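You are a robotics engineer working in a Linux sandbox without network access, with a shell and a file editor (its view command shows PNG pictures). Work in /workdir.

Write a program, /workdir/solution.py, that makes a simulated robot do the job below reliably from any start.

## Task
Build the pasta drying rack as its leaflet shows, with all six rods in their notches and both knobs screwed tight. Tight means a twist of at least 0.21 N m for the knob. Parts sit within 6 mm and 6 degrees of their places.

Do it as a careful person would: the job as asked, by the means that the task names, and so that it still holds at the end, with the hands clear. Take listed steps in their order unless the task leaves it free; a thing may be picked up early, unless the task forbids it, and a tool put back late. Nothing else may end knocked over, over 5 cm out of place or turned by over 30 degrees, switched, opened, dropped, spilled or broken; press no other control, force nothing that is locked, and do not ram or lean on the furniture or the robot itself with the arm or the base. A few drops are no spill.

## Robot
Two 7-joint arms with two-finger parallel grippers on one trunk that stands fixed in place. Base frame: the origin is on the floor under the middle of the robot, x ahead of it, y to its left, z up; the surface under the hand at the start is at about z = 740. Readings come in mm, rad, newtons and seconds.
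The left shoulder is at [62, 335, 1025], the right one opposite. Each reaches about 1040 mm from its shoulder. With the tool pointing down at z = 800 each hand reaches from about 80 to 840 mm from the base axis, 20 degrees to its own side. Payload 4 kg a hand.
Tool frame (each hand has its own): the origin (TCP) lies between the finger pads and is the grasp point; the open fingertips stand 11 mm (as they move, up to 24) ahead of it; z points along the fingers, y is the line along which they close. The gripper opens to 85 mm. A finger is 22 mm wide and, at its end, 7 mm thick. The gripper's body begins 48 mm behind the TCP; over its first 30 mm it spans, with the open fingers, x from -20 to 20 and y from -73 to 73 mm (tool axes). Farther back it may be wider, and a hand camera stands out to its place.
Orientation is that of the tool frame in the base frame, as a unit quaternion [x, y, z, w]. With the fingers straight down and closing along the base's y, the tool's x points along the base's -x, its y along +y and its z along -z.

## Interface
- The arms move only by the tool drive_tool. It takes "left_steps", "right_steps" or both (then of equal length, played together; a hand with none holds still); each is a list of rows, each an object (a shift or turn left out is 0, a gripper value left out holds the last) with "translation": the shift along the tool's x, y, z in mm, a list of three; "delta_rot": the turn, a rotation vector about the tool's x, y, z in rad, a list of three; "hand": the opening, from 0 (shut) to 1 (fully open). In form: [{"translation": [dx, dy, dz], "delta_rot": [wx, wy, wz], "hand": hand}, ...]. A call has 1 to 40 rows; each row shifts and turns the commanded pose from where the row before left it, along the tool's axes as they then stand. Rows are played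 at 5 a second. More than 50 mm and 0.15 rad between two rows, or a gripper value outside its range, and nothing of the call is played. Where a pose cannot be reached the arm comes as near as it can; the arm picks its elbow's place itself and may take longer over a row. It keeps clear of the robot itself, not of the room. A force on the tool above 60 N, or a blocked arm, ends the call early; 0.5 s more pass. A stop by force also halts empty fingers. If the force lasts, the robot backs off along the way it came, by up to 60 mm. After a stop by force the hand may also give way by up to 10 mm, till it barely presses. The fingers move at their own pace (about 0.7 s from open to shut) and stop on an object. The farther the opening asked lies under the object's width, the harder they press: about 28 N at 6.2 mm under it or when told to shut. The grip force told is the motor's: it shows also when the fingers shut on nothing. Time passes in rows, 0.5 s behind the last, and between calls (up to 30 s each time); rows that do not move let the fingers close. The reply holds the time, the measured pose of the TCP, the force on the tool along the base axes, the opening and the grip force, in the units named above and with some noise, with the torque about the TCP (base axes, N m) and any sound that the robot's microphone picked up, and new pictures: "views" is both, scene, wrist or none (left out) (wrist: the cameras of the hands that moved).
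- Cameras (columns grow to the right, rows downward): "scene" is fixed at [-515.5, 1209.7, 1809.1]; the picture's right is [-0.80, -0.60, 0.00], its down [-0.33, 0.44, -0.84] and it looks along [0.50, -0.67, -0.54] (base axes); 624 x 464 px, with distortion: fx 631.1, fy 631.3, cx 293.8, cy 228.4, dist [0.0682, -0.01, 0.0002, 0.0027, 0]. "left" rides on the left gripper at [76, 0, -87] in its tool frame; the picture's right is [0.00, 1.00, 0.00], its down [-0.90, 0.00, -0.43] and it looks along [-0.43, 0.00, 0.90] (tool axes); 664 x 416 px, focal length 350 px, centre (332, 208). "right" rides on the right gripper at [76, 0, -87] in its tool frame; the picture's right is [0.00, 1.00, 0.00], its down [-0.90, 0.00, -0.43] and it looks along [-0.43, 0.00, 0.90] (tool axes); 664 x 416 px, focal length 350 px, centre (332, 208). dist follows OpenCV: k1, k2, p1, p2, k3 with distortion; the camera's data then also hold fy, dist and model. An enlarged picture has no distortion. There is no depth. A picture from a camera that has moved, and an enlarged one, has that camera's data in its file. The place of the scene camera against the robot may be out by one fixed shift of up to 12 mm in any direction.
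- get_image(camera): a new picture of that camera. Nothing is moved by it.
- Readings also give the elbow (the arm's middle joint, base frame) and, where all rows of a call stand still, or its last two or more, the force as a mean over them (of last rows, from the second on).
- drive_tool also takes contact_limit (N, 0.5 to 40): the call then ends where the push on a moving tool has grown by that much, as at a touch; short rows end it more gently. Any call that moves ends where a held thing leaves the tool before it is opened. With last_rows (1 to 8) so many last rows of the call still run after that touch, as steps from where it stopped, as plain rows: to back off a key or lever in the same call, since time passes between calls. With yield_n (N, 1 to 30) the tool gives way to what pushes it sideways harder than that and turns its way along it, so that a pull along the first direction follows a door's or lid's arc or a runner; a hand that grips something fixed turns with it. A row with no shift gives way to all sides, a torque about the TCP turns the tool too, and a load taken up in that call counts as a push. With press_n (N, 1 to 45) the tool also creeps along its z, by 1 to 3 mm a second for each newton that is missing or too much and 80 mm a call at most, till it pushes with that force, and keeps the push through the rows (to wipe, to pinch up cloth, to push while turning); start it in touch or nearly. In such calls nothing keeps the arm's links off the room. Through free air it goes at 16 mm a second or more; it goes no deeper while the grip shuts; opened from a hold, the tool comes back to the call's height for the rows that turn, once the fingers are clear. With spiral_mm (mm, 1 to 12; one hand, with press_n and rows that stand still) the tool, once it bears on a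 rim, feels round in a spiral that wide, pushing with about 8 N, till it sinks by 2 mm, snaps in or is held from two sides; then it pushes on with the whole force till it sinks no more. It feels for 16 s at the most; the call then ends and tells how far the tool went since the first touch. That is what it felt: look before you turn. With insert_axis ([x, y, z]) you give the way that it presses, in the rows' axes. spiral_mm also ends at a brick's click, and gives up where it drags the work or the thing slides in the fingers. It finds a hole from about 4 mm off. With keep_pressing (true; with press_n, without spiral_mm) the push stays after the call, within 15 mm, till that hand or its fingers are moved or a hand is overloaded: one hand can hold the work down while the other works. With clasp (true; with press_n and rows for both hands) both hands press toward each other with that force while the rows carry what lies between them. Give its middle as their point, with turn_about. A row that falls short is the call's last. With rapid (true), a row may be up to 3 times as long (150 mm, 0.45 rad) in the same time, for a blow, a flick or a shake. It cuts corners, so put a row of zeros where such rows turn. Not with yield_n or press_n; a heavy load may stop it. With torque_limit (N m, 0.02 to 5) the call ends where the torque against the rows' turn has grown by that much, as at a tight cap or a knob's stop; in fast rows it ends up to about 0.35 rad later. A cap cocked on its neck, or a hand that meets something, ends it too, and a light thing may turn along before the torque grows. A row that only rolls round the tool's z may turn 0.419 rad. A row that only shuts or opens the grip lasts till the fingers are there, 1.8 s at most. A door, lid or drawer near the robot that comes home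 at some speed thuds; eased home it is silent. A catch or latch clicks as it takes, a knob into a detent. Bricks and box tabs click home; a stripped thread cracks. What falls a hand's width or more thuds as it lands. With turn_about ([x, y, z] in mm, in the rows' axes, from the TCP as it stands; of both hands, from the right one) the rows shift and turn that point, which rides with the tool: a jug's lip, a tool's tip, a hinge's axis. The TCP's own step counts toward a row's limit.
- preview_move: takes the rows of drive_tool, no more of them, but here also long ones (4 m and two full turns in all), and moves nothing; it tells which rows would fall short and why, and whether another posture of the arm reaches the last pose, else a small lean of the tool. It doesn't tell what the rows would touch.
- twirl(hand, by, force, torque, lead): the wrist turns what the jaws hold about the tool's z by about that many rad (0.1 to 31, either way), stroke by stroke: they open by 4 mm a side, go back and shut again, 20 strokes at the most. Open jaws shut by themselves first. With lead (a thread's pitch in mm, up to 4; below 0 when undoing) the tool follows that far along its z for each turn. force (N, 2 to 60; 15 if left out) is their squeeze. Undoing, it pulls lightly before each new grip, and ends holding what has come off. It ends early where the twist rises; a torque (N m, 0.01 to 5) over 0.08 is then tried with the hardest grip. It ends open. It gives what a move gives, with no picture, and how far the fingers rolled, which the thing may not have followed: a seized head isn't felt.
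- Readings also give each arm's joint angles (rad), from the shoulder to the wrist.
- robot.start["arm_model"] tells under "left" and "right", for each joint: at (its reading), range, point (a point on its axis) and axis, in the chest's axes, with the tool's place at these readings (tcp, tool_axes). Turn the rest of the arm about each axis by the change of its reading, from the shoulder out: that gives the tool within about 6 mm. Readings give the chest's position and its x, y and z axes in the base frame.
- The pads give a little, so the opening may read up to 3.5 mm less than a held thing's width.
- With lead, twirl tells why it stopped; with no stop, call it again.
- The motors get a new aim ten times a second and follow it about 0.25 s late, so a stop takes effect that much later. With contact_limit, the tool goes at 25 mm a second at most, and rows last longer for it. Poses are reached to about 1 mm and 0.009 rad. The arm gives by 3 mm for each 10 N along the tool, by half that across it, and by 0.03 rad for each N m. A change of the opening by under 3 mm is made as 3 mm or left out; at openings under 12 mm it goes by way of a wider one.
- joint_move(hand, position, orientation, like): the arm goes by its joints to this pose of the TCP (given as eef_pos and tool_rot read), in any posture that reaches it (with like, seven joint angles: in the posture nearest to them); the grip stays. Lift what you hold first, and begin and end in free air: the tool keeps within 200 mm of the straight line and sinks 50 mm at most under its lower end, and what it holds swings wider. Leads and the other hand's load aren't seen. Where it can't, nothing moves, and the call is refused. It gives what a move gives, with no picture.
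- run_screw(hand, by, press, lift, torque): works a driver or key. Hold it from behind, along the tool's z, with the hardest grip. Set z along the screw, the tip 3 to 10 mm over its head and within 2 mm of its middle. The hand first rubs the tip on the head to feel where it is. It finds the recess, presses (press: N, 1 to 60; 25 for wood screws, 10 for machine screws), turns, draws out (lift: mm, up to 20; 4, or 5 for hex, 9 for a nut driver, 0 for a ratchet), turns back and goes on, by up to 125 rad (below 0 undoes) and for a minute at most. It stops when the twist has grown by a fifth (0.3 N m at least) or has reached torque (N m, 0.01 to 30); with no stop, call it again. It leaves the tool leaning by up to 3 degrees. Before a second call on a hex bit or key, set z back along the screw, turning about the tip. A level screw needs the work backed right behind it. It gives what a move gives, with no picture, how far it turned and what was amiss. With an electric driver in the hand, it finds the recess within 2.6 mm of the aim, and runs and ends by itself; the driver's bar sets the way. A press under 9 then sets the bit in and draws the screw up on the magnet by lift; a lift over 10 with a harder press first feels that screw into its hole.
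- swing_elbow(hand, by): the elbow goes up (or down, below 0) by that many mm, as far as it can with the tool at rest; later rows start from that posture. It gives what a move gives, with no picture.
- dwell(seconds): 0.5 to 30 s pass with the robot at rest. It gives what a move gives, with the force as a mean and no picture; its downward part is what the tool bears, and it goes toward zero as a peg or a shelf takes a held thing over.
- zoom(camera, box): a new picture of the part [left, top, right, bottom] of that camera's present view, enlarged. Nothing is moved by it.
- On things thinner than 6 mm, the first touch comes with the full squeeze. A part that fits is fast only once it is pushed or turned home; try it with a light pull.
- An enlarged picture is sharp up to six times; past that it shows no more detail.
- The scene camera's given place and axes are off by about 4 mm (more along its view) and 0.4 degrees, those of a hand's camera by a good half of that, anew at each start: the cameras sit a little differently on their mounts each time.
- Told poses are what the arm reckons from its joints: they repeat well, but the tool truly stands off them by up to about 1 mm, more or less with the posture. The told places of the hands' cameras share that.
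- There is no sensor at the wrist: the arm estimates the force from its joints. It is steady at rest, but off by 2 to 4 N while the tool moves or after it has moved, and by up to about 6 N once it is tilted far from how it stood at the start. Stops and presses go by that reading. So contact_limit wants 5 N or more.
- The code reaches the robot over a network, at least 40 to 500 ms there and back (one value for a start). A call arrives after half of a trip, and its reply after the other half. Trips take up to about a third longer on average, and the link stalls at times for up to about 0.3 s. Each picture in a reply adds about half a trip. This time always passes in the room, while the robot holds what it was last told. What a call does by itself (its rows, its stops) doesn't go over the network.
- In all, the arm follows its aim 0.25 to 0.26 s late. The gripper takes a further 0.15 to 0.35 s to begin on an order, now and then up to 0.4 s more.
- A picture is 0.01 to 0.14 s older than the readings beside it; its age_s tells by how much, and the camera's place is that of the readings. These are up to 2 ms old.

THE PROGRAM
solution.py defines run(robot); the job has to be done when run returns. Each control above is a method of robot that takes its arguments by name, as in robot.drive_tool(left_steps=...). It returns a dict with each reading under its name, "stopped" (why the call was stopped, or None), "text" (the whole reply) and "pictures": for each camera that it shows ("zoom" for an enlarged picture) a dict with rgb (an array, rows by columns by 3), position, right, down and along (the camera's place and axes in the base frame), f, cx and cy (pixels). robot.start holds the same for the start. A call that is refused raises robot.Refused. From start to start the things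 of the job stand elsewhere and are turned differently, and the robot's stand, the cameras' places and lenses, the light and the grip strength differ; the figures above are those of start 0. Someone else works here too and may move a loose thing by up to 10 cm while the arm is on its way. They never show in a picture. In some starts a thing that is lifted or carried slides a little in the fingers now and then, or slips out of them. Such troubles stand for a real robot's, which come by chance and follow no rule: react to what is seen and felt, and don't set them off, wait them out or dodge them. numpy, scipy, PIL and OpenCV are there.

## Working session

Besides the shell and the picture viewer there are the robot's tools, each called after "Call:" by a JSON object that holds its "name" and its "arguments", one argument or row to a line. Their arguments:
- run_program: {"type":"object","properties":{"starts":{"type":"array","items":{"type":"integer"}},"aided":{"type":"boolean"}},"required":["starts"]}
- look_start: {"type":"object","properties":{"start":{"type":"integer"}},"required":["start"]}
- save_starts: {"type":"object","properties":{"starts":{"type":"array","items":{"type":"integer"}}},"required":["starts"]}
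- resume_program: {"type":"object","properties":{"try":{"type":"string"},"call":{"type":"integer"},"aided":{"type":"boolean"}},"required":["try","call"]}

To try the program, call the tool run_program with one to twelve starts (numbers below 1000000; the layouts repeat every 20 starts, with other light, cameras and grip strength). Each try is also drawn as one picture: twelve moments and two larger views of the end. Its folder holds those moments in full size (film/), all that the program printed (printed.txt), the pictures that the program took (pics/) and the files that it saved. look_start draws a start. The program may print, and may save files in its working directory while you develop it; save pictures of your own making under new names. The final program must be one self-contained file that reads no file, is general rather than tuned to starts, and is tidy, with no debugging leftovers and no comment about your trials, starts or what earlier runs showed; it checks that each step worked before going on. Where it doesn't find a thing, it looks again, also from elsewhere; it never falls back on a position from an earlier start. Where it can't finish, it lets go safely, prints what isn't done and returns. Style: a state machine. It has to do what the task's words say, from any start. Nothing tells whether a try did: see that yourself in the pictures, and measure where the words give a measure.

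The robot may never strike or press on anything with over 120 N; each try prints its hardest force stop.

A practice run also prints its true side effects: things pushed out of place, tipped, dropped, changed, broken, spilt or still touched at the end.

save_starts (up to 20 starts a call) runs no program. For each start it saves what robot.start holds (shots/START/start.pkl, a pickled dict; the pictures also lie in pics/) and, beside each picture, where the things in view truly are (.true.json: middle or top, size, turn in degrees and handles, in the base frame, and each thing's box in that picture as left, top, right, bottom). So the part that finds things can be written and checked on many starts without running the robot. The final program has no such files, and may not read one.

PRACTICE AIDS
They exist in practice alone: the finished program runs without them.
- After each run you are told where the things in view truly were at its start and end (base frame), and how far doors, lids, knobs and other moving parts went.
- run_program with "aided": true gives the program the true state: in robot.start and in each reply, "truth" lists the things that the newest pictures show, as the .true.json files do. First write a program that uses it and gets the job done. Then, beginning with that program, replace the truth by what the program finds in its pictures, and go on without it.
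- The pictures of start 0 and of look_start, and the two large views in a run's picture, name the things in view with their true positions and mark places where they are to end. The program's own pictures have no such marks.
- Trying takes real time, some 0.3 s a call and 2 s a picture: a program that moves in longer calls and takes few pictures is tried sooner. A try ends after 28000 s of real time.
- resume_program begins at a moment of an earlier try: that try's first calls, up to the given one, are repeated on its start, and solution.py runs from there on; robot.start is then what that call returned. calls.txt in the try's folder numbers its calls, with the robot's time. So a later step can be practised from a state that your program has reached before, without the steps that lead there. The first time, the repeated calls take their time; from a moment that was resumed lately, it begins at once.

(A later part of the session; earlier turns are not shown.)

```bash
cd /workdir; cat dev/p6_find.py
```

```text
# ----------------------------------------------------------------------------
# Finding things on the table
# ----------------------------------------------------------------------------

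SURE, SEEN, LIKELY = 0.66, 0.55, 0.45  # shares of a shape's edges that pictures bear out
IN_SIGHT = 150.0  # the length of edge that tells whether a bar is there


def ramp(values, low, high):
    return np.clip((values - low) / (high - low), 0, 1)


class Plane:
    """Pictures laid flat on a level plane: for each cell its edge, how light it is and what colour it has."""

    CELL = 2.0
    XS, YS = np.arange(150, 860, CELL), np.arange(-520, 800, CELL)

    def __init__(self, views, z, screens=()):
        points = np.stack(np.broadcast_arrays(self.XS, self.YS[:, None], z), -1)
        layers = sum(self.lay_flat(view, points, screens) for view in views)
        layers /= np.maximum(layers[..., :1], 1)
        left, top, width, height = cv2.boundingRect((layers[..., 0] > 0).astype(np.uint8))
        self.layers = layers[top:top + height + 1, left:left + width + 1]
        self.corner = np.array([self.XS[left], self.YS[top]])
        self.z = z

    @staticmethod
    def lay_flat(view, points, screens):
        coarse = points[1::3, 1::3]
        seen = view.sees(coarse.reshape(-1, 3), screens).reshape(coarse.shape[:2]).astype(np.uint8)
        seen = cv2.resize(cv2.erode(seen, np.ones((2, 2))), points.shape[1::-1], interpolation=cv2.INTER_NEAREST) > 0
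        pixels = np.clip(view.project(points)[0], -9, 9999)
        colour = np.log(view.sample(view.smooth, pixels) - 12)
        gx, gy = (cv2.Sobel(colour, -1, *order) / 8 for order in ((1, 0), (0, 1)))
        power = (gx ** 2 + gy ** 2).sum(-1) + 0.07 ** 2
        warmth, light = cv2.split(view.sample(view.tones, pixels))
        layers = [seen, (gx ** 2 - gy ** 2).sum(-1) / power, 2 * (gx * gy).sum(-1) / power,
                  ramp(warmth, -0.42, -0.25), ramp(-warmth, 0.48, 0.62) * ramp(light, -0.9, -0.5), light]
        return np.stack(layers, -1).astype(np.float32) * seen[..., None]

    def sweep(self, yaws, scores, count, apart):
        """The best (score, pose) of some score maps over all places and yaws, lying well apart."""
        found = []
        for yaw in yaws:
            rot = turn("z", -yaw)[:2, :2]
            corners = np.array([(0, 0), (1, 0), (0, 1), (1, 1)]) * self.layers.shape[1::-1] @ rot.T
            size = np.ceil(np.ptp(corners, axis=0)).astype(int)
            layers = [cv2.warpAffine(self.layers[..., k:k + 3], np.c_[rot, -corners.min(0)], size) for k in (0, 3)]
            score = scores(Layers(*cv2.split(layers[0]), *cv2.split(layers[1]), yaw))
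            rows, columns = np.nonzero((score >= cv2.dilate(score, np.ones((7, 25)))) & (score > 0.1))
            for k in np.argsort(-score[rows, columns])[:count]:
                x, y = self.corner + self.CELL * ((columns[k], rows[k]) + corners.min(0)) @ rot
                found.append((score[rows[k], columns[k]], shift(x, y, self.z) @ turn("z", yaw)))
        return distinct(found, apart)[:count]


def distinct(found, apart):
    """The best of scored poses, leaving out those within apart = (along, across, degrees) of a better one."""
    kept, inverses = [], np.empty((0, 4, 4))
    for score, pose in sorted(found, key=lambda each: -each[0]):
        offsets = np.abs(inverses @ pose)
        if not (np.c_[offsets[:, :2, 3], np.degrees(np.arctan2(offsets[:, 1, 0], offsets[:, 0, 0]))] <= apart).all(1).any():
            kept.append((score, pose))
            inverses = np.r_[inverses, [inv(pose)]]
    return kept


class Layers:
    """A plane's maps, turned so that a yaw runs along their rows. What no picture shows counts as undecided."""

    def __init__(self, seen, cos, sin, wood, blue, light, yaw):
        edge = cos * np.float32(np.cos(np.radians(2 * yaw))) + sin * np.float32(np.sin(np.radians(2 * yaw)))
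        unseen = 1 - seen
        self.along = cv2.dilate(np.maximum(-edge, 0), np.ones((2, 1))) + 0.25 * unseen
        self.across = cv2.dilate(np.maximum(edge, 0), np.ones((1, 2))) + 0.25 * unseen
        self.seen, self.wood, self.blue, self.light = seen, wood + 0.5 * unseen, blue + 0.3 * unseen, light

    @staticmethod
    def mean(layer, length, width, *offsets):
        """The mean over a rectangle round each cell, or one map for each offset (mm) of the rectangle."""
        mean = cv2.blur(layer, [2 * int(side / Plane.CELL / 2) + 1 for side in (length, width)])
        return [np.roll(mean, (round(-y / Plane.CELL), round(-x / Plane.CELL)), (0, 1)) for x, y in offsets] or mean

    def outline(self, length, width, slack=0):
        """How well the sides and ends of a rectangle show."""
        sides = self.mean(self.along, 0.85 * length, 0, (0, width / 2), (0, -width / 2))
        across = cv2.dilate(self.across, np.ones((1, int(2 * slack / Plane.CELL) + 1)))
        ends = self.mean(across, 0, 0.8 * width, (length / 2, 0), (-length / 2, 0))
        return np.sqrt(np.abs(sides[0] * sides[1])) * (0.4 + 0.3 * (ends[0] + ends[1]))

    def base(self):
        return self.outline(280, 170, 2) * self.mean(self.wood, 270, 160)

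    def board(self):
        return self.outline(330, 260, 2) * ramp(self.mean(self.blue, 320, 250), 0.05, 0.35)

    def bar(self):
        return np.max([self.outline(222, width, 8) * self.mean(self.wood, 200, width - 5) ** 2
                       for width in (12, 20, 24, 28, 36)], 0)

    def leaflet(self):
        """Its lower edge runs across the rows, with the table before it and at both ends."""
        front, sheet = self.mean(self.wood, 12, 400, (-9, 0), (9, 0))
        ends = self.mean(self.wood, 12, 30, (9, 228), (9, -228))
        table = self.mean(self.wood, 40, 60, (-25, 0))[0]
        return np.maximum(front - sheet, 0) * (1 + ends[0] + ends[1]) / 3 * table * (1 - self.mean(self.blue, 40, 400, (25, 0))[0])

    def knob(self):
        """A grey spot on the table, darker or less like wood than what is round it."""
        light, wood, blue = (self.mean(layer, 20, 20) for layer in (self.light, self.wood, self.blue))
        darker = np.tanh(3 * (self.mean(self.light, 6, 6, *circle(25, 12)) - light))
        contrast = np.maximum(darker, 0.8 * (self.mean(self.wood, 6, 6, *circle(25, 12)) - wood)).mean(0)
        table = ramp(self.mean(self.wood + self.blue, 80, 80), 0.2, 0.55)
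        return contrast * table * (1 - wood) * (1 - 0.5 * blue) * self.mean(self.seen, 24, 24) ** 2


def best_fit(views, shape, guesses, deviation, screens):
    """The best of the fits from these guesses, of which the likeliest are fitted a second time."""
    fits = sorted((Fit(views, shape, guess, deviation, screens) for guess in guesses), key=Fit.gain)
    return max((Fit(views, shape, fit.pose, deviation / 2, screens) for fit in fits[-3:]), key=Fit.gain)


def level_fit(views, shape, guess, screens):
    """The fit of a thing that stands flat on the table."""
    return best_fit(views, shape, [guess], spread((4, 4, 1.5), (0.2, 0.2, 1.5)), screens)


def find_boards(views):
    places = Plane(views, TRAY_Z).sweep(np.arange(-21, 22, 1.5), Layers.board, 2, (250, 200, 90))
    fits = [level_fit(views, BOARD, pose, ()) for _, pose in places]
    return [Tray(fit.pose, CRADLES if fit.pose[1, 3] < 50 else RIM) for fit in fits if fit.support > 0.4]


def find_leaflet(views):
    places = Plane(views, TABLE_Z).sweep(np.arange(-36, 37, 1.5), Layers.leaflet, 6, (60, 300, 90))
    return next((pose @ turn("z", -90) @ turn("x", -29) for _, pose in places if pose[0, 3] > 520), None)


def find_base(views, guesses, cargo, screens):
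    """The base's fit, near one of the guesses or anywhere else; cargo is what stands on it, in its frame."""
    places = Plane(views, TABLE_Z + 18, screens).sweep(np.arange(0, 180, 1.5), Layers.base, 4, (40, 40, 15))
    fits = [level_fit(views, BASE, guess, screens + [(shape, guess @ pose) for shape, pose in cargo])
            for guess in guesses + [pose @ shift(z=36) for _, pose in places]]
    return max(fits, key=Fit.merit, default=None)


def bar_places(views, z, screens):
    """Where some bar seems to lie with its top at about this height, likeliest first: the top's middle, x along it."""
    found = []
    for view in views:
        found += Plane([view], z, screens).sweep(range(0, 180, 2), Layers.bar, 14, (70, 12, 12))
    return [pose for _, pose in distinct(found, (25, 10, 6))]


@functools.cache
def lying(kind):
    """A bar's ways to lie with its top in the origin and its length along x."""
    ways = [turn("z", flip - heading(rest[:3, :3] @ kind.shape.axis)) @ shift(z=-2 * rest[2, 3]) @ rest
            for rest in kind.rests for flip in (0, 180) if rest[2, 3] < 20]
    return ways[:1] if kind in (RODS, KEEPERS) else ways


def fit_bar(views, kind, guesses, along, across, degrees, screens):
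    """The best fit from these guesses, with deviations along and across the bar and of its direction."""
    axis = kind.shape.axis
    deviation = spread(np.where(axis, along, across), np.where(axis, 6.0, degrees))
    return best_fit(views, kind.shape, guesses, deviation, screens)


def refit(views, part, screens):
    """Fit a part anew, also as it might be mistaken: a bar end for end, rolled over or shifted along."""
    if part.kind is KNOBS:
        guesses = [part.pose @ turn("z", phase) for phase in (-15, 0, 15)]
        return best_fit(views, KNOB, guesses, spread(2.5, (5, 5, 6)), screens)
    turns = [frame((inv(lying(part.kind)[0]) @ way)[:3, :3]) for way in lying(part.kind)]
    guesses = [part.pose @ shift(*slide * part.kind.shape.axis) @ rot for slide in (-11, 0, 11) for rot in turns]
    return fit_bar(views, part.kind, guesses, 4.0, 3.0, 1.2, screens)


def confirm(views, part, screens):
    """Fit a part that should lie within a few millimetres of where it is thought to be."""
    if part.kind is KNOBS:
        return refit(views, part, screens)
    return best_fit(views, part.kind.shape, [part.pose], spread(2.5, 1.3), screens)


def likeness(views, kind, fit, screens):
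    """How well a fitted bar shows in wide pictures: by its edges, and by being of its own sort of wood all over."""
    offsets = np.diag(kind.shape.extent * (1 - kind.shape.axis)) / 2
    points = apply(fit.pose, (part_balls(kind.shape)[:, None, :3] + np.r_[offsets, -offsets]).reshape(-1, 3))
    tones = np.vstack([view.sample(view.tones, view.project(points[:, None])[0])[view.sees(points, screens), 0]
                       for view in views])
    if len(tones) < len(points) / 2:
        return 0.0
    pale = ramp(np.median(tones @ (2, 1)), -0.65, -0.1)
    wood = ramp(tones[:, 0], -0.42, -0.28).mean()
    return fit.merit() * wood * min(1.0, 0.4 + 1.2 * (1 - pale if kind is ARMS else pale))


def overlap(points, bodies):
    """Do many of these points lie in one of the bodies?"""
    return any((Clutter([body]).gaps(np.c_[points, np.zeros(len(points))]) < 5).mean() > 0.4 for body in bodies)


def select(scored, wanted, bodies, least):
    """Of scored parts the best that take up no other thing's room, and no more of a kind than are wanted."""
    parts = []
    for score, part in sorted(scored, key=lambda each: -each[0]):
        core = apply(part.pose, part_balls(part.kind.shape)[:, :3])
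        if (score > least and part.kind in lacking(wanted, parts)
                and not overlap(core, bodies + [other.body for other in parts])):
            parts.append(part)
    return parts


def lacking(wanted, parts):
    """The wanted kinds (one entry for each part) that are left when these parts are counted."""
    return list((Counter(wanted) - Counter(part.kind for part in parts)).elements())


def find_bars(views, wanted, z, tilt, screens):
    """Bars of the wanted kinds that lie at about this height and up to about this tilt."""
    line = np.linspace(-100, 100, 9)[:, None] * X - 7 * UP
    scored = []
    for place in bar_places(views, z, screens)[:12 + 2 * len(wanted)]:
        sure = select(scored, wanted, screens, SURE)
        if not overlap(apply(place, line), screens + [part.body for part in sure]):
            for kind in dict.fromkeys(lacking(wanted, sure)):
                fit = fit_bar(views, kind, [place @ way for way in lying(kind)], 8.0, 3.5 + tilt, tilt, screens)
                scored.append((likeness(views, kind, fit, screens), Part(kind, fit.pose)))
    parts = select(scored, wanted, screens, LIKELY)
    for part in parts:
        part.pose = refit(views, part, screens + [other.body for other in parts if other is not part]).pose
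    return parts


def dark_ball(views, middle, reach, screens=()):
    """Where within reach of this point the pictures best show a knob's dark outline, and how well."""
    steps = np.linspace(-reach, reach, 23)
    points = middle + np.stack(np.meshgrid(steps, steps, steps), -1).reshape(-1, len(steps), 3)
    scores = []
    for view in views:
        if not view.sees(middle + 14 * np.r_[np.eye(3), -np.eye(3)[:2]], screens).all():
            continue
        pixels, depth = view.project(points)
        zoom, corner = 2 * depth.mean() / view.focal, view.project(middle)[0]
        patch = cv2.warpAffine(view.smooth[..., 0], np.c_[zoom * np.eye(2), 130 - zoom * corner], (260, 260),
                               borderMode=cv2.BORDER_REPLICATE)
        slope = np.dstack([cv2.Sobel(np.log(cv2.blur(patch, (2, 2))), -1, *order) for order in ((1, 0), (0, 1))])
        rim = 0
        for ray in np.array(circle(1.0)):
            stretch = cv2.line(np.zeros((75, 75), np.uint8), *np.rint(37 + np.outer((28, 36), ray)).astype(int), 1)
            rim += cv2.dilate(np.tanh(np.maximum(slope @ ray, 0) * max(0.75, 0.6 * zoom)) ** 2, stretch, borderValue=0)
        scores.append(view.sample(cv2.blur(rim / 24, (5, 5)), 130 + zoom * (pixels - corner)))
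    if not scores:
        return 0.0, middle
    score = np.mean(scores, 0) * (1 - 0.05 * (norm(points - middle) / reach) ** 2)
    return score.max(), points.reshape(-1, 3)[np.argmax(score)]


def find_knobs(views, z, screens):
    """What may be knobs at about this height, scored; how they lie takes a closer look."""
    scored = []
    for spot, place in Plane(views, z, screens).sweep([0], Layers.knob, 8, (25, 25, 90)):
        outline, middle = dark_ball(views, place[:3, 3], 16, screens)
        if middle[0] > NEAREST_TABLE + 10:
            scored.append((np.sqrt(spot * outline), Part(KNOBS, shift(*middle), sure=False)))
    return scored


def fit_knob(views, middle, screens):
    """The fit of a knob that lies any way round near this point."""
    for reach in (28, 8):
        middle = dark_ball(views, middle, reach)[1]
    turns = [turn("z", yaw) @ turn("y", tilt) @ turn("z", phase) for tilt in range(0, 181, 30) for phase in (0, 22.5)
             for yaw in np.linspace(0, 360, max(1, round(12 * np.sin(np.radians(tilt)))), endpoint=False)]
    return best_fit(views, KNOB, [shift(*middle) @ rot for rot in turns], spread(1.8, (9, 9, 7)), screens)


class Finder:
    """Looks over the table and tells the workplace what lies where."""

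    TARGETS = {"right": [(510, -290), (390, -140)],
               "left": [(620, 130), (430, 120), (390, 350), (390, 560), (560, 480)]}

    def __init__(self, place):
        self.place = place
        self.uncalibrated = list(place.hands)
        self.surveys = 0
        self.phantoms = []

    def survey(self):
        place = self.place
        sights = self.overview()
        views = [view for _, view in sights]
        self.find_rack(views)
        for hand in list(self.uncalibrated):
            self.calibrate(hand)
        for hand, view in sights:
            view.camera = view.tool @ hand.mount
        place.trays = max(find_boards(views), place.trays, key=len)
        self.find_parts(views)

    def overview(self):
        """Wide pictures of the whole table, (hand, view); each time from somewhat other places."""
        place, sights = self.place, []
        aside = np.array([*circle(35, 5)[2 * self.surveys % 5], 0]) * (self.surveys > 0)
        self.surveys += 1
        for hand in reversed(place.hands):
            targets = [((*target, TRAY_Z) + aside, 450) for target in self.TARGETS[hand.side]]
            if hand.side == "left" and place.built:
                targets += [(apply(place.base, (x, 0, 150)), 330) for x in (-70, 70)]
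            for target, reach in targets:
                if place.visit(hand, place.vantages(hand, target, reach, (165, 180, 195), (0, 10, 20), (180,))):
                    sights.append((hand, hand.look()))
        return sights

    def find_rack(self, views):
        place = self.place
        leaflet = find_leaflet(views)
        place.leaflet = place.leaflet if leaflet is None else leaflet
        if place.leaflet is None:
            raise Lost("the leaflet is not in sight")
        cargo = [(part.kind.shape, inv(place.base) @ part.pose) for part in place.built]
        fit = find_base(views, [] if place.base is None else [place.base], cargo, [(LEAFLET, place.leaflet)])
        if not fit or fit.support < 0.4:
            raise Lost("the base is not in sight")
        if place.base is None:
            place.base = fit.pose
        place.move_rack(nearest_twin(fit.pose, HALF_TURNS, place.base) @ inv(place.base))

    def calibrate(self, hand):
        """Look at the base from all round to learn how the camera sits on the hand."""
        place, views = self.place, []
        middle = place.base[:3, 3] - 15 * UP
        for yaw, reach, bearings in ((0, 300, (180,)), (90, 240, (90, 135)), (180, 300, (180, 0)), (270, 240, (270, 225))):
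            yaws = (yaw - 20, yaw, yaw + 20)
            options = (place.vantages(hand, middle, reach, yaws, (15, 30), bearings)
                       or place.vantages(hand, middle, reach + 40, yaws, (20, 40), (heading(hand.arm.shoulder - middle),)))
            if place.visit(hand, options):
                views.append(hand.look())
        pose = calibrate(hand, views, BASE, place.base, spread((5, 5, 1), (0.15, 0.15, 3)))
        place.move_rack(pose @ inv(place.base))
        self.uncalibrated.remove(hand)

    def find_parts(self, views):
        """Find again the parts that lie where they did or in their seats, then search for the others."""
        place = self.place
        for slot in place.slots:
            if slot.part and slot.kind is not KNOBS and not place.bears(slot):
                fit = confirm(views, slot.part, place.screens(slot.part))
                if fit.length > IN_SIGHT and fit.support < LIKELY:
                    slot.part = None
        wanted = [slot.kind for slot in place.slots if not slot.part]
        seated = [Part(slot.kind, place.seat(slot), sure=False) for slot in place.open_slots()]
        scored = [self.recognise(views, part) for part in place.loose + seated if part.kind is not KNOBS]
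        scored += [(1.0, Part(KNOBS, part.pose, part.failed, sure=False)) for part in place.loose if part.kind is KNOBS]
        place.loose = select(scored, wanted, [], SURE)
        for z, tilt in ((TRAY_Z + 19, 1.5), (TRAY_Z + 30, 6.0), (place.base[2, 3] + 175, 5.0), (TRAY_Z + 55, 9.0)):
            if bars := [kind for kind in lacking(wanted, place.loose) if kind is not KNOBS]:
                place.loose += find_bars(views, bars, z, tilt, place.screens())
        for z in (TRAY_Z + 10, place.base[2, 3] + 185):
            if knobs := [kind for kind in lacking(wanted, place.loose) if kind is KNOBS]:
                scored = [(score * 0.8 ** sum(norm(part.pose[:3, 3] - each) < 25 for each in self.phantoms), part)
                          for score, part in find_knobs(views, z, place.screens())]
                place.loose += select(scored, knobs, place.screens(), LIKELY)

    def recognise(self, views, part):
        """How well wide pictures show a bar where it is thought to be, and the bar as they show it."""
        screens = self.place.screens(part)
        fit = confirm(views, part, screens)
        return likeness(views, part.kind, fit, screens), Part(part.kind, fit.pose, part.failed, part.sure)

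    def close_views(self, points, reach):
        """Up to three enlarged pictures of the points from well different sides."""
        place, middle = self.place, points.mean(0)
        hand = place.hands[int(middle[1] < -100)]
        options = [option for option in place.vantages(hand, middle, reach, range(60, 301, 40), (15, 35), range(0, 360, 45))
                   if not any(hidden(shape, pose, (option[1] @ hand.mount)[:3, 3], middle[None] + 20 * UP)[0]
                              for shape, pose in place.screens())]
        views = []
        while len(views) < 3 and place.visit(hand, sorted(options, key=lambda each: each[0] + norm(each[2] - hand.joints))):
            views.append(hand.look(points))
            options = [option for option in options
                       if angle(views[-1].camera[:3, 3] - middle, (option[1] @ hand.mount)[:3, 3] - middle) > 32]
        return views

    def inspect(self, part):
        """Take a close look at a part; is it there?"""
        screens, middle = self.place.screens(part), part.pose[:3, 3]
        if part.kind is KNOBS:
            fit = fit_knob(self.close_views(middle + 32 * np.r_[np.eye(3), -np.eye(3)], 220), middle, screens)
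        else:
            fit = refit(self.close_views(part.corners, 280), part, screens)
        if fit.merit() < SEEN:
            self.phantoms.append(middle)
            return False
        part.pose, part.sure = fit.pose, True
        part.normalise()
        return True
```

```bash
cd /workdir; cat dev/p5_plan.py
```

```text
# ----------------------------------------------------------------------------
# The workplace: what stands where, ways through it, and choosing grasps
# ----------------------------------------------------------------------------

LIFT = 70.0
TRAVEL_MARGIN = 30.0
NEAREST_WALL = -455.0
COVERED = 20.0
REST = {"left": (-0.5, -0.2, 0.0, 1.2, 0.0, 1.2), "right": (0.0, -0.2, 0.0, 1.2, 0.0, 1.2)}


def room_shape(wall):
    """The robot's own mast with its head, the side wall, and the far wall with its shelf."""
    shape = Shape("room").solid((-300, -25, 0), (-30, 25, 2000)).solid((-300, -50, 1440), (30, 50, 2000))
    shape.solid((-300, -1200, 0), (1500, wall, 2000))
    return shape.solid((980, -900, 0), (1500, 1500, 2000)).solid((800, -900, 1200), (1500, 1500, 2000))


UNSEEN = Shape("anything not yet seen").solid((NEAREST_TABLE, -550, 0), (1200, 800, 810))
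UNSEEN.solid((620, -550, 0), (1200, 800, 1010))
PEDESTAL_RADIUS = 75.0


@dataclass
class Access:
    """A way for a hand to hold a part at some pose; the empty hand comes and goes by the offset door."""
    hand: Hand
    grasp: Grasp
    pose: np.ndarray
    door: np.ndarray
    joints: np.ndarray
    cost: float


@dataclass
class Plan:
    """One carry of a part: into a slot or, without one, to a place where it can be gripped anew."""
    part: Part
    pick: Access
    put: Access
    slot: Slot


class Workplace:
    """What is known of the things on the table, and moves that keep clear of them."""

    def __init__(self, robot):
        self.robot = robot
        self.hands = [Hand(robot, "left"), Hand(robot, "right")]
        elbow, _, tool = self.hands[1].arm.forward(self.hands[1].joints)
        self.room = room_shape(min(NEAREST_WALL, elbow[1] - 45, tool[1, 3] - 60))
        self.base, self.leaflet = None, None
        self.loose, self.trays = [], []
        self.slots = rack_slots()

    @property
    def built(self):
        return [slot.part for slot in self.slots if slot.part]

    def bodies(self, without=None):
        """The base and the parts that are in no hand, as (shape, pose)."""
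        base = [] if self.base is None else [(BASE, self.base)]
        return base + [part.body for part in self.loose + self.built if part is not without]

    def screens(self, without=None):
        """What may hide a part from a camera."""
        return self.bodies(without) + [(LEAFLET, self.leaflet)]

    def open_slots(self):
        """The slots of the first step that is not done."""
        steps = [slot.step for slot in self.slots if not slot.done]
        return [slot for slot in self.slots if not slot.done and slot.step == steps[0]]

    def supports(self, slot):
        """The parts that a slot's part is to sit on, the one that shows best first."""
        filled = {(each.kind, each.end): each.part for each in self.slots}
        if slot.kind is RODS:
            return [filled[ARMS, 0], filled[ARMS, 1]]
        kinds = {POSTS: (), ARMS: (POSTS,), KEEPERS: (ARMS, POSTS), KNOBS: (KEEPERS, POSTS)}[slot.kind]
        return [filled[kind, slot.end] for kind in kinds]

    def bears(self, slot):
        """Does another part sit on this slot's part?"""
        return any(other.part and slot.part in self.supports(other) for other in self.slots)

    def seat(self, slot, like=LEVEL):
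        """Where the slot's part is to sit on its supports as they stand: the twin pose nearest to like."""
        pose, parts = self.base @ slot.pose, self.supports(slot)
        if slot.kind is RODS:
            y = slot.pose[1, 3]
            near, far = apply(parts[0].pose, (-5, y, 5)), apply(parts[1].pose, (-5, -y, 5))
            skew = heading(far - near) - heading(pose[:3, 2])
            pose = shift(*(near + far) / 2) @ turn("z", skew) @ frame(pose[:3, :3])
        elif parts:
            pose[:3, 3] = apply(parts[-1].pose, (0, 0, 97)) + (slot.pose[2, 3] - 173) * UP
        return nearest_twin(pose, slot.kind.twins, like)

    def misfit(self, slot, part):
        """How far a part is from the slot's seat, in mm and degrees; a rod or knob may be turned about its axis."""
        seat = self.seat(slot, part.pose)
        mm, degrees = gap(seat, part.pose)
        return mm, angle(seat[:3, 2], part.pose[:3, 2]) if part.kind in (RODS, KNOBS) else degrees

    def move_rack(self, change):
        self.base = change @ self.base
        for part in self.built:
            part.pose = change @ part.pose

    def clutter(self, without=None):
        fixed = [(tray.fence, tray.pose) for tray in self.trays] + [(self.room, LEVEL)]
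        fixed.append((UNSEEN, LEVEL) if self.leaflet is None else (LEAFLET, self.leaflet))
        return Clutter(self.bodies(without) + fixed)

    def pedestal_gaps(self, balls):
        offsets = [balls[..., :3] - hand.arm.shoulder for hand in self.hands]
        distances = [np.hypot(norm(each[..., :2]), np.maximum(each[..., 2], 0)) for each in offsets]
        return np.minimum(*distances) - PEDESTAL_RADIUS - balls[..., 3]

    def other(self, hand):
        return self.hands[hand is self.hands[0]]

    def gaps(self, hand, postures):
        """The least gap between the arm, with what it holds, and anything else, in each posture."""
        own = hand_balls(round(hand.width))
        if hand.load:
            swings = [turn("y", swing) @ hand.load.pose for swing in ((0,) if hand.load.sure else (0, 45, 90, -45))]
            own = np.vstack([own, *(placed(pose, part_balls(hand.load.kind.shape)) for pose in swings)])
        balls = []
        for joints in postures:
            elbow, wrist, tool = hand.arm.forward(joints)
            balls.append(np.vstack([placed(tool, own), link_balls(hand.arm.shoulder, elbow, wrist)]))
        balls = np.array(balls)
        other = self.other(hand)
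        elbow, wrist, tool = other.arm.forward(np.r_[REST[other.side], 0.0])
        idle = np.vstack([link_balls(other.arm.shoulder, elbow, wrist), link_balls(wrist, wrist, tool[:3, 3])[6:]])
        between = (norm(balls[..., None, :3] - idle[:, :3]) - idle[:, 3]).min(-1) - balls[..., 3] - 20
        least = np.min([self.clutter().gaps(balls), balls[..., 2] - balls[..., 3] - TRAY_Z, between], (0, 2))
        return np.minimum(least, self.pedestal_gaps(balls[:, :len(own)]).min(1) + TRAVEL_MARGIN / 2)

    def posture(self, hand, tool):
        """The easiest clear posture for a pose in free air, and its cost; None if there is none."""
        joints, _, strain = hand.arm.solve(tool)
        strain = strain + 0.25 * np.abs(joints - hand.joints).max(1)
        order = [k for k in np.argsort(strain)[:8] if np.isfinite(strain[k])]
        for k, room in zip(order, self.gaps(hand, joints[order]) if order else ()):
            if room > TRAVEL_MARGIN:
                return joints[k], strain[k]
        return None

    def within_reach(self, hand, tool, margin=8.0):
        """Can the tool go straight to this nearby pose?"""
        joints, _, strain = hand.arm.solve(tool)
        change = np.where(np.isfinite(strain), np.abs(joints - hand.joints).max(1), np.inf)
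        if change.min() > 0.9:
            return False
        return self.gaps(hand, np.linspace(hand.joints, joints[np.argmin(change)], 5)[1:]).min() > margin

    def detours(self, hand, joints):
        """Postures near this one that stand higher or farther back."""
        tool = hand.arm.forward(joints)[2]
        found = []
        for pose in ([shift(z=rise) @ tool for rise in (60, 130, 210, 300)]
                     + [shift(z=rise) @ tool @ shift(z=-130) for rise in (0, 130)]):
            options, _, strain = hand.arm.solve(pose)
            change = np.abs(options - joints).max(1)
            for k in {np.argmin(change + share * strain) for share in (0.1, 1.0)}:
                if np.isfinite(strain[k]) and change[k] < 1.8:
                    found.append(options[k])
        found += [joints - (0, back, 0, out, 0, 0, 0) for back, out in ((0.3, 0), (0.6, 0), (0, 0.6), (0.3, 0.8), (0.6, 0.4))
                  if joints[3] - out > 0.2]
        return [joints] + [each for each in found if hand.arm.is_regular(each)]

    def route(self, hand, goal):
        """The shortest chain of postures to the goal whose straight joint paths keep clear."""
        start = hand.joints
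        outs, ins = self.detours(hand, start), self.detours(hand, goal)
        ends = self.gaps(hand, [start, goal]) - 3
        checked = {}

        def slack(a, b):
            """The margin that a leg keeps, apart from what it cannot keep near the route's ends."""
            if (id(a), id(b)) not in checked:
                path = np.linspace(a, b, int(np.abs(b - a).max() / 0.05) + 2)
                gaps = self.gaps(hand, path)
                excused = gaps >= np.minimum(*[end + 50 * np.abs(path - q).max(1) for end, q in zip(ends, (start, goal))])
                checked[id(a), id(b)] = gaps[~excused].min(initial=np.inf)
            return checked[id(a), id(b)]

        tall = [np.r_[REST[hand.side], end[6]] for end in (start, goal)]
        chains = [[start] + [a] * (a is not start) + between + [b] * (b is not goal) + [goal]
                  for a in outs for b in ins for between in ([], tall)]
        chains.sort(key=lambda chain: (np.abs(np.diff(chain, axis=0)).max(1) + 0.3).sum())
        for margin, chain in itertools.product((TRAVEL_MARGIN, TRAVEL_MARGIN / 2), chains):
            if all(slack(a, b) >= margin for a, b in zip(chain, chain[1:])):
                return chain
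        raise Blocked(f"no clear way for the {hand.side} arm")

    def travel(self, hand, tool, like):
        """Take the tool through free air to a pose, in about this posture, after the other arm has made room."""
        options, _, strain = hand.arm.solve(tool)
        if not np.isfinite(strain).any():
            raise Blocked(f"a pose is out of the {hand.side} arm's reach")
        self.park(self.other(hand))
        self.follow(hand, tool, options[np.argmin(np.where(np.isfinite(strain), norm(options - like), np.inf))])

    def visit(self, hand, vantages):
        """Go, with open fingers, to the first of these vantages to which there is a way; was there one?"""
        for _, tool, joints in vantages[:5]:
            with contextlib.suppress(Blocked):
                self.travel(hand, tool, joints)
                hand.grip(85)
                return True
        return False

    def follow(self, hand, tool, joints):
        for station in self.route(hand, joints)[1:-1]:
            hand.stride(station)
        hand.stride(joints, tool)

    def park(self, hand):
        """Stand an idle arm up tall, out of the other's way."""
        joints = np.r_[REST[hand.side], np.clip(hand.joints[6], -1.6, 1.6)]
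        if np.abs(hand.joints - joints)[[1, 3, 5]].max() > 0.2:
            self.follow(hand, hand.arm.forward(joints)[2], joints)

    def vantages(self, hand, target, reach, yaws=range(0, 360, 30), leans=(0,), bearings=(0,)):
        """The reachable ones of these poses to look at the target from, easiest first: (cost, tool, joints)."""
        options = []
        for yaw, lean, bearing in itertools.product(yaws, leans, bearings):
            tool = hand.viewpoint(target, reach, yaw, lean, bearing)
            if found := self.posture(hand, tool):
                options.append((found[1], tool, found[0]))
        return sorted(options, key=lambda option: option[0])

    def access(self, hand, grasp, shape, pose, rise, clutter):
        """Can the hand hold a part at this pose, stand higher by rise with it, and come and go without it?"""
        tool = pose @ grasp.tool
        if tool[2, 2] > -0.3 or abs(tool[2, 1]) > 0.6:
            return None
        joints, elbows, strain = hand.arm.solve(tool)
        if not np.isfinite(strain).any():
            return None
        heights = apply(pose, shape.corners)[:, 2]
        doors = [LIFT * UP]
        if heights.max() > tool[2, 3] + 40:
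            doors = [25 * UP - 45 * unit(tool[:3, 2] * (1, 1, 0)), (heights.max() + 45 - tool[2, 3]) * UP]
        own = hand_balls(grasp.opening)
        fingers = own[:, 3] < 8
        floor = self.ground(apply(tool, own[:, :3]), 4.0) + np.where(fingers, 0.3, 5.0)
        for door in doors:
            tools = [tool, shift(z=rise) @ tool, shift(*door) @ tool]
            solutions = [(joints, elbows, strain)] + [hand.arm.solve(each) for each in tools[1:]]
            worst = np.max([np.where(np.abs(each[0] - joints).max(1) < 1, each[2], np.inf) for each in solutions], 0)
            if not np.isfinite(worst).any():
                continue
            balls = np.array([placed(each, own) for each in tools])
            room = clutter.gaps(balls) - np.where(fingers, 0.5, 5.0)
            if min(room.min(), (balls[..., 2] - balls[..., 3] - floor).min(), self.pedestal_gaps(balls).min()) < 0:
                continue
            tightness = 2.0 / (1 + room[:, fingers].min()) + 10.0 / (5 + room[:, ~fingers].min())
            for k in np.argsort(worst)[:4]:
                links = [link_balls(hand.arm.shoulder, solution[1][k], each[:3, 3] - hand.arm.wrist * each[:3, 2])
                         for solution, each in zip(solutions, tools)]
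                if np.isfinite(worst[k]) and clutter.gaps(np.array(links)).min() > 20:
                    return Access(hand, grasp, pose, door, joints[k], worst[k] + tightness + grasp.cost / 2)
        return None

    def accesses(self, kind, poses, rise, pairs, clutter):
        """The best access to any of the poses for each of the pairs (hand, grasp) that has one."""
        found = {}
        for pair, pose in itertools.product(pairs, poses):
            access = self.access(*pair, kind.shape, pose, rise, clutter)
            if access and (pair not in found or access.cost < found[pair].cost):
                found[pair] = access
        return found

    def seat_accesses(self, slot, pairs, clutter):
        poses = [self.base @ slot.pose @ twin for twin in slot.kind.twins]
        return self.accesses(slot.kind, poses, slot.kind.hover, [pair for pair in pairs if pair[1].seats], clutter)

    def pick_accesses(self, part):
        pairs = [pair for pair in itertools.product(self.hands, part.kind.grasps) if pair not in part.failed]
        clutter = self.clutter(part)
        found = self.accesses(part.kind, [part.pose], LIFT, pairs, clutter)
        if clutter.gaps(placed(shift(z=15) @ part.pose, part_balls(part.kind.shape))).min() < -5:
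            for access in found.values():
                access.cost += COVERED
        return found

    def direct_plan(self, parts, slots):
        """The cheapest way to take one of the parts to one of the slots in a single grip."""
        plans = []
        picks = {part: self.pick_accesses(part) for part in parts}
        pairs = list(dict.fromkeys(pair for found in picks.values() for pair in found))
        for slot in slots:
            seats = self.seat_accesses(slot, pairs, self.clutter(parts[0] if len(parts) == 1 else None))
            plans += [Plan(part, found[pair], seats[pair], slot)
                      for part, found in picks.items() for pair in found if pair in seats]
        return min(plans, key=lambda plan: plan.pick.cost + plan.put.cost, default=None)

    def tightening_plan(self, slot):
        """A grip on a knob that sits on its stud."""
        pairs = [(hand, grasp) for hand in self.hands for grasp in KNOBS.grasps if grasp.seats]
        found = self.accesses(KNOBS, [slot.part.pose], LIFT, pairs, self.clutter(slot.part)).values()
        return min((Plan(slot.part, each, each, slot) for each in found), key=lambda plan: plan.pick.cost, default=None)

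    def ground(self, points, margin=0.0):
        """The height of the top under the points."""
        heights = np.full(len(points), TABLE_Z)
        for tray in self.trays:
            heights[tray.covers(points, margin)] = TRAY_Z
        return heights

    def free_rests(self, part):
        """Poses in which the part could be laid down, at a few free and level places that lie well apart."""
        clutter, balls = self.clutter(part), part_balls(part.kind.shape)
        grid = np.array([(x, y, TRAY_Z + 10, 0) for x in range(330, 600, 20) for y in range(-100, 620, 20)], float)
        rim = np.array([(x, y, 0) for x, y in circle(16, 4)])
        front = max((tray.pose[0, 3] - BOARD.extent[0] for tray in self.trays), default=330) + 20
        poses, spots = [], []
        for spot in grid[np.argsort(norm(grid[:, :2] - (440, 300)) / 5 - np.minimum(clutter.gaps(grid), 70))]:
            if len(spots) == 7 or any(norm(spot - taken) < 70 for taken in spots):
                continue
            count = len(poses)
            for yaw, rest in itertools.product(range(0, 360, 30), part.kind.rests):
                pose = shift(*spot[:2], self.ground(spot[None, :3])[0]) @ turn("z", yaw) @ rest
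                body = placed(pose, balls)
                under = (body[:, None, :3] + rim).reshape(-1, 3)
                if np.ptp(self.ground(under)) == 0 and under[:, 0].min() > front and clutter.gaps(body).min() > 14:
                    poses.append(pose)
            if len(poses) > count:
                spots.append(spot)
        return poses

    def regrasp_plan(self, part, slots):
        """The first leg of the shortest chain of picking up and laying down that ends in one of the slots."""
        kind, clutter, rests = part.kind, self.clutter(part), self.free_rests(part)
        pairs = list(itertools.product(self.hands, kind.grasps))
        picks = self.pick_accesses(part)
        first_legs = [self.accesses(kind, [pose], LIFT, picks, clutter) for pose in rests]
        to_go = {}
        for slot in slots:
            for pair, access in self.seat_accesses(slot, pairs, clutter).items():
                to_go[pair] = min(to_go.get(pair, np.inf), access.cost)
        for _ in range(3):
            plans, farther = [], dict(to_go)
            onward = [min((to_go[pair] + access.cost for pair, access
                           in self.accesses(kind, [pose], LIFT, to_go, clutter).items()), default=np.inf)
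                      for pose in rests]
            for cost, legs in zip(onward, first_legs):
                plans += [(cost + picks[pair].cost + leg.cost + leg.pose[2, 3] / 25, Plan(part, picks[pair], leg, None))
                          for pair, leg in legs.items() if np.isfinite(cost)]
            if plans:
                return min(plans, key=lambda plan: plan[0])[1]
            for cost, pose in zip(onward, rests):
                for pair, access in self.accesses(kind, [pose], LIFT, pairs * int(np.isfinite(cost)), clutter).items():
                    farther[pair] = min(farther.get(pair, np.inf), cost + access.cost)
            to_go = farther
        return None
```

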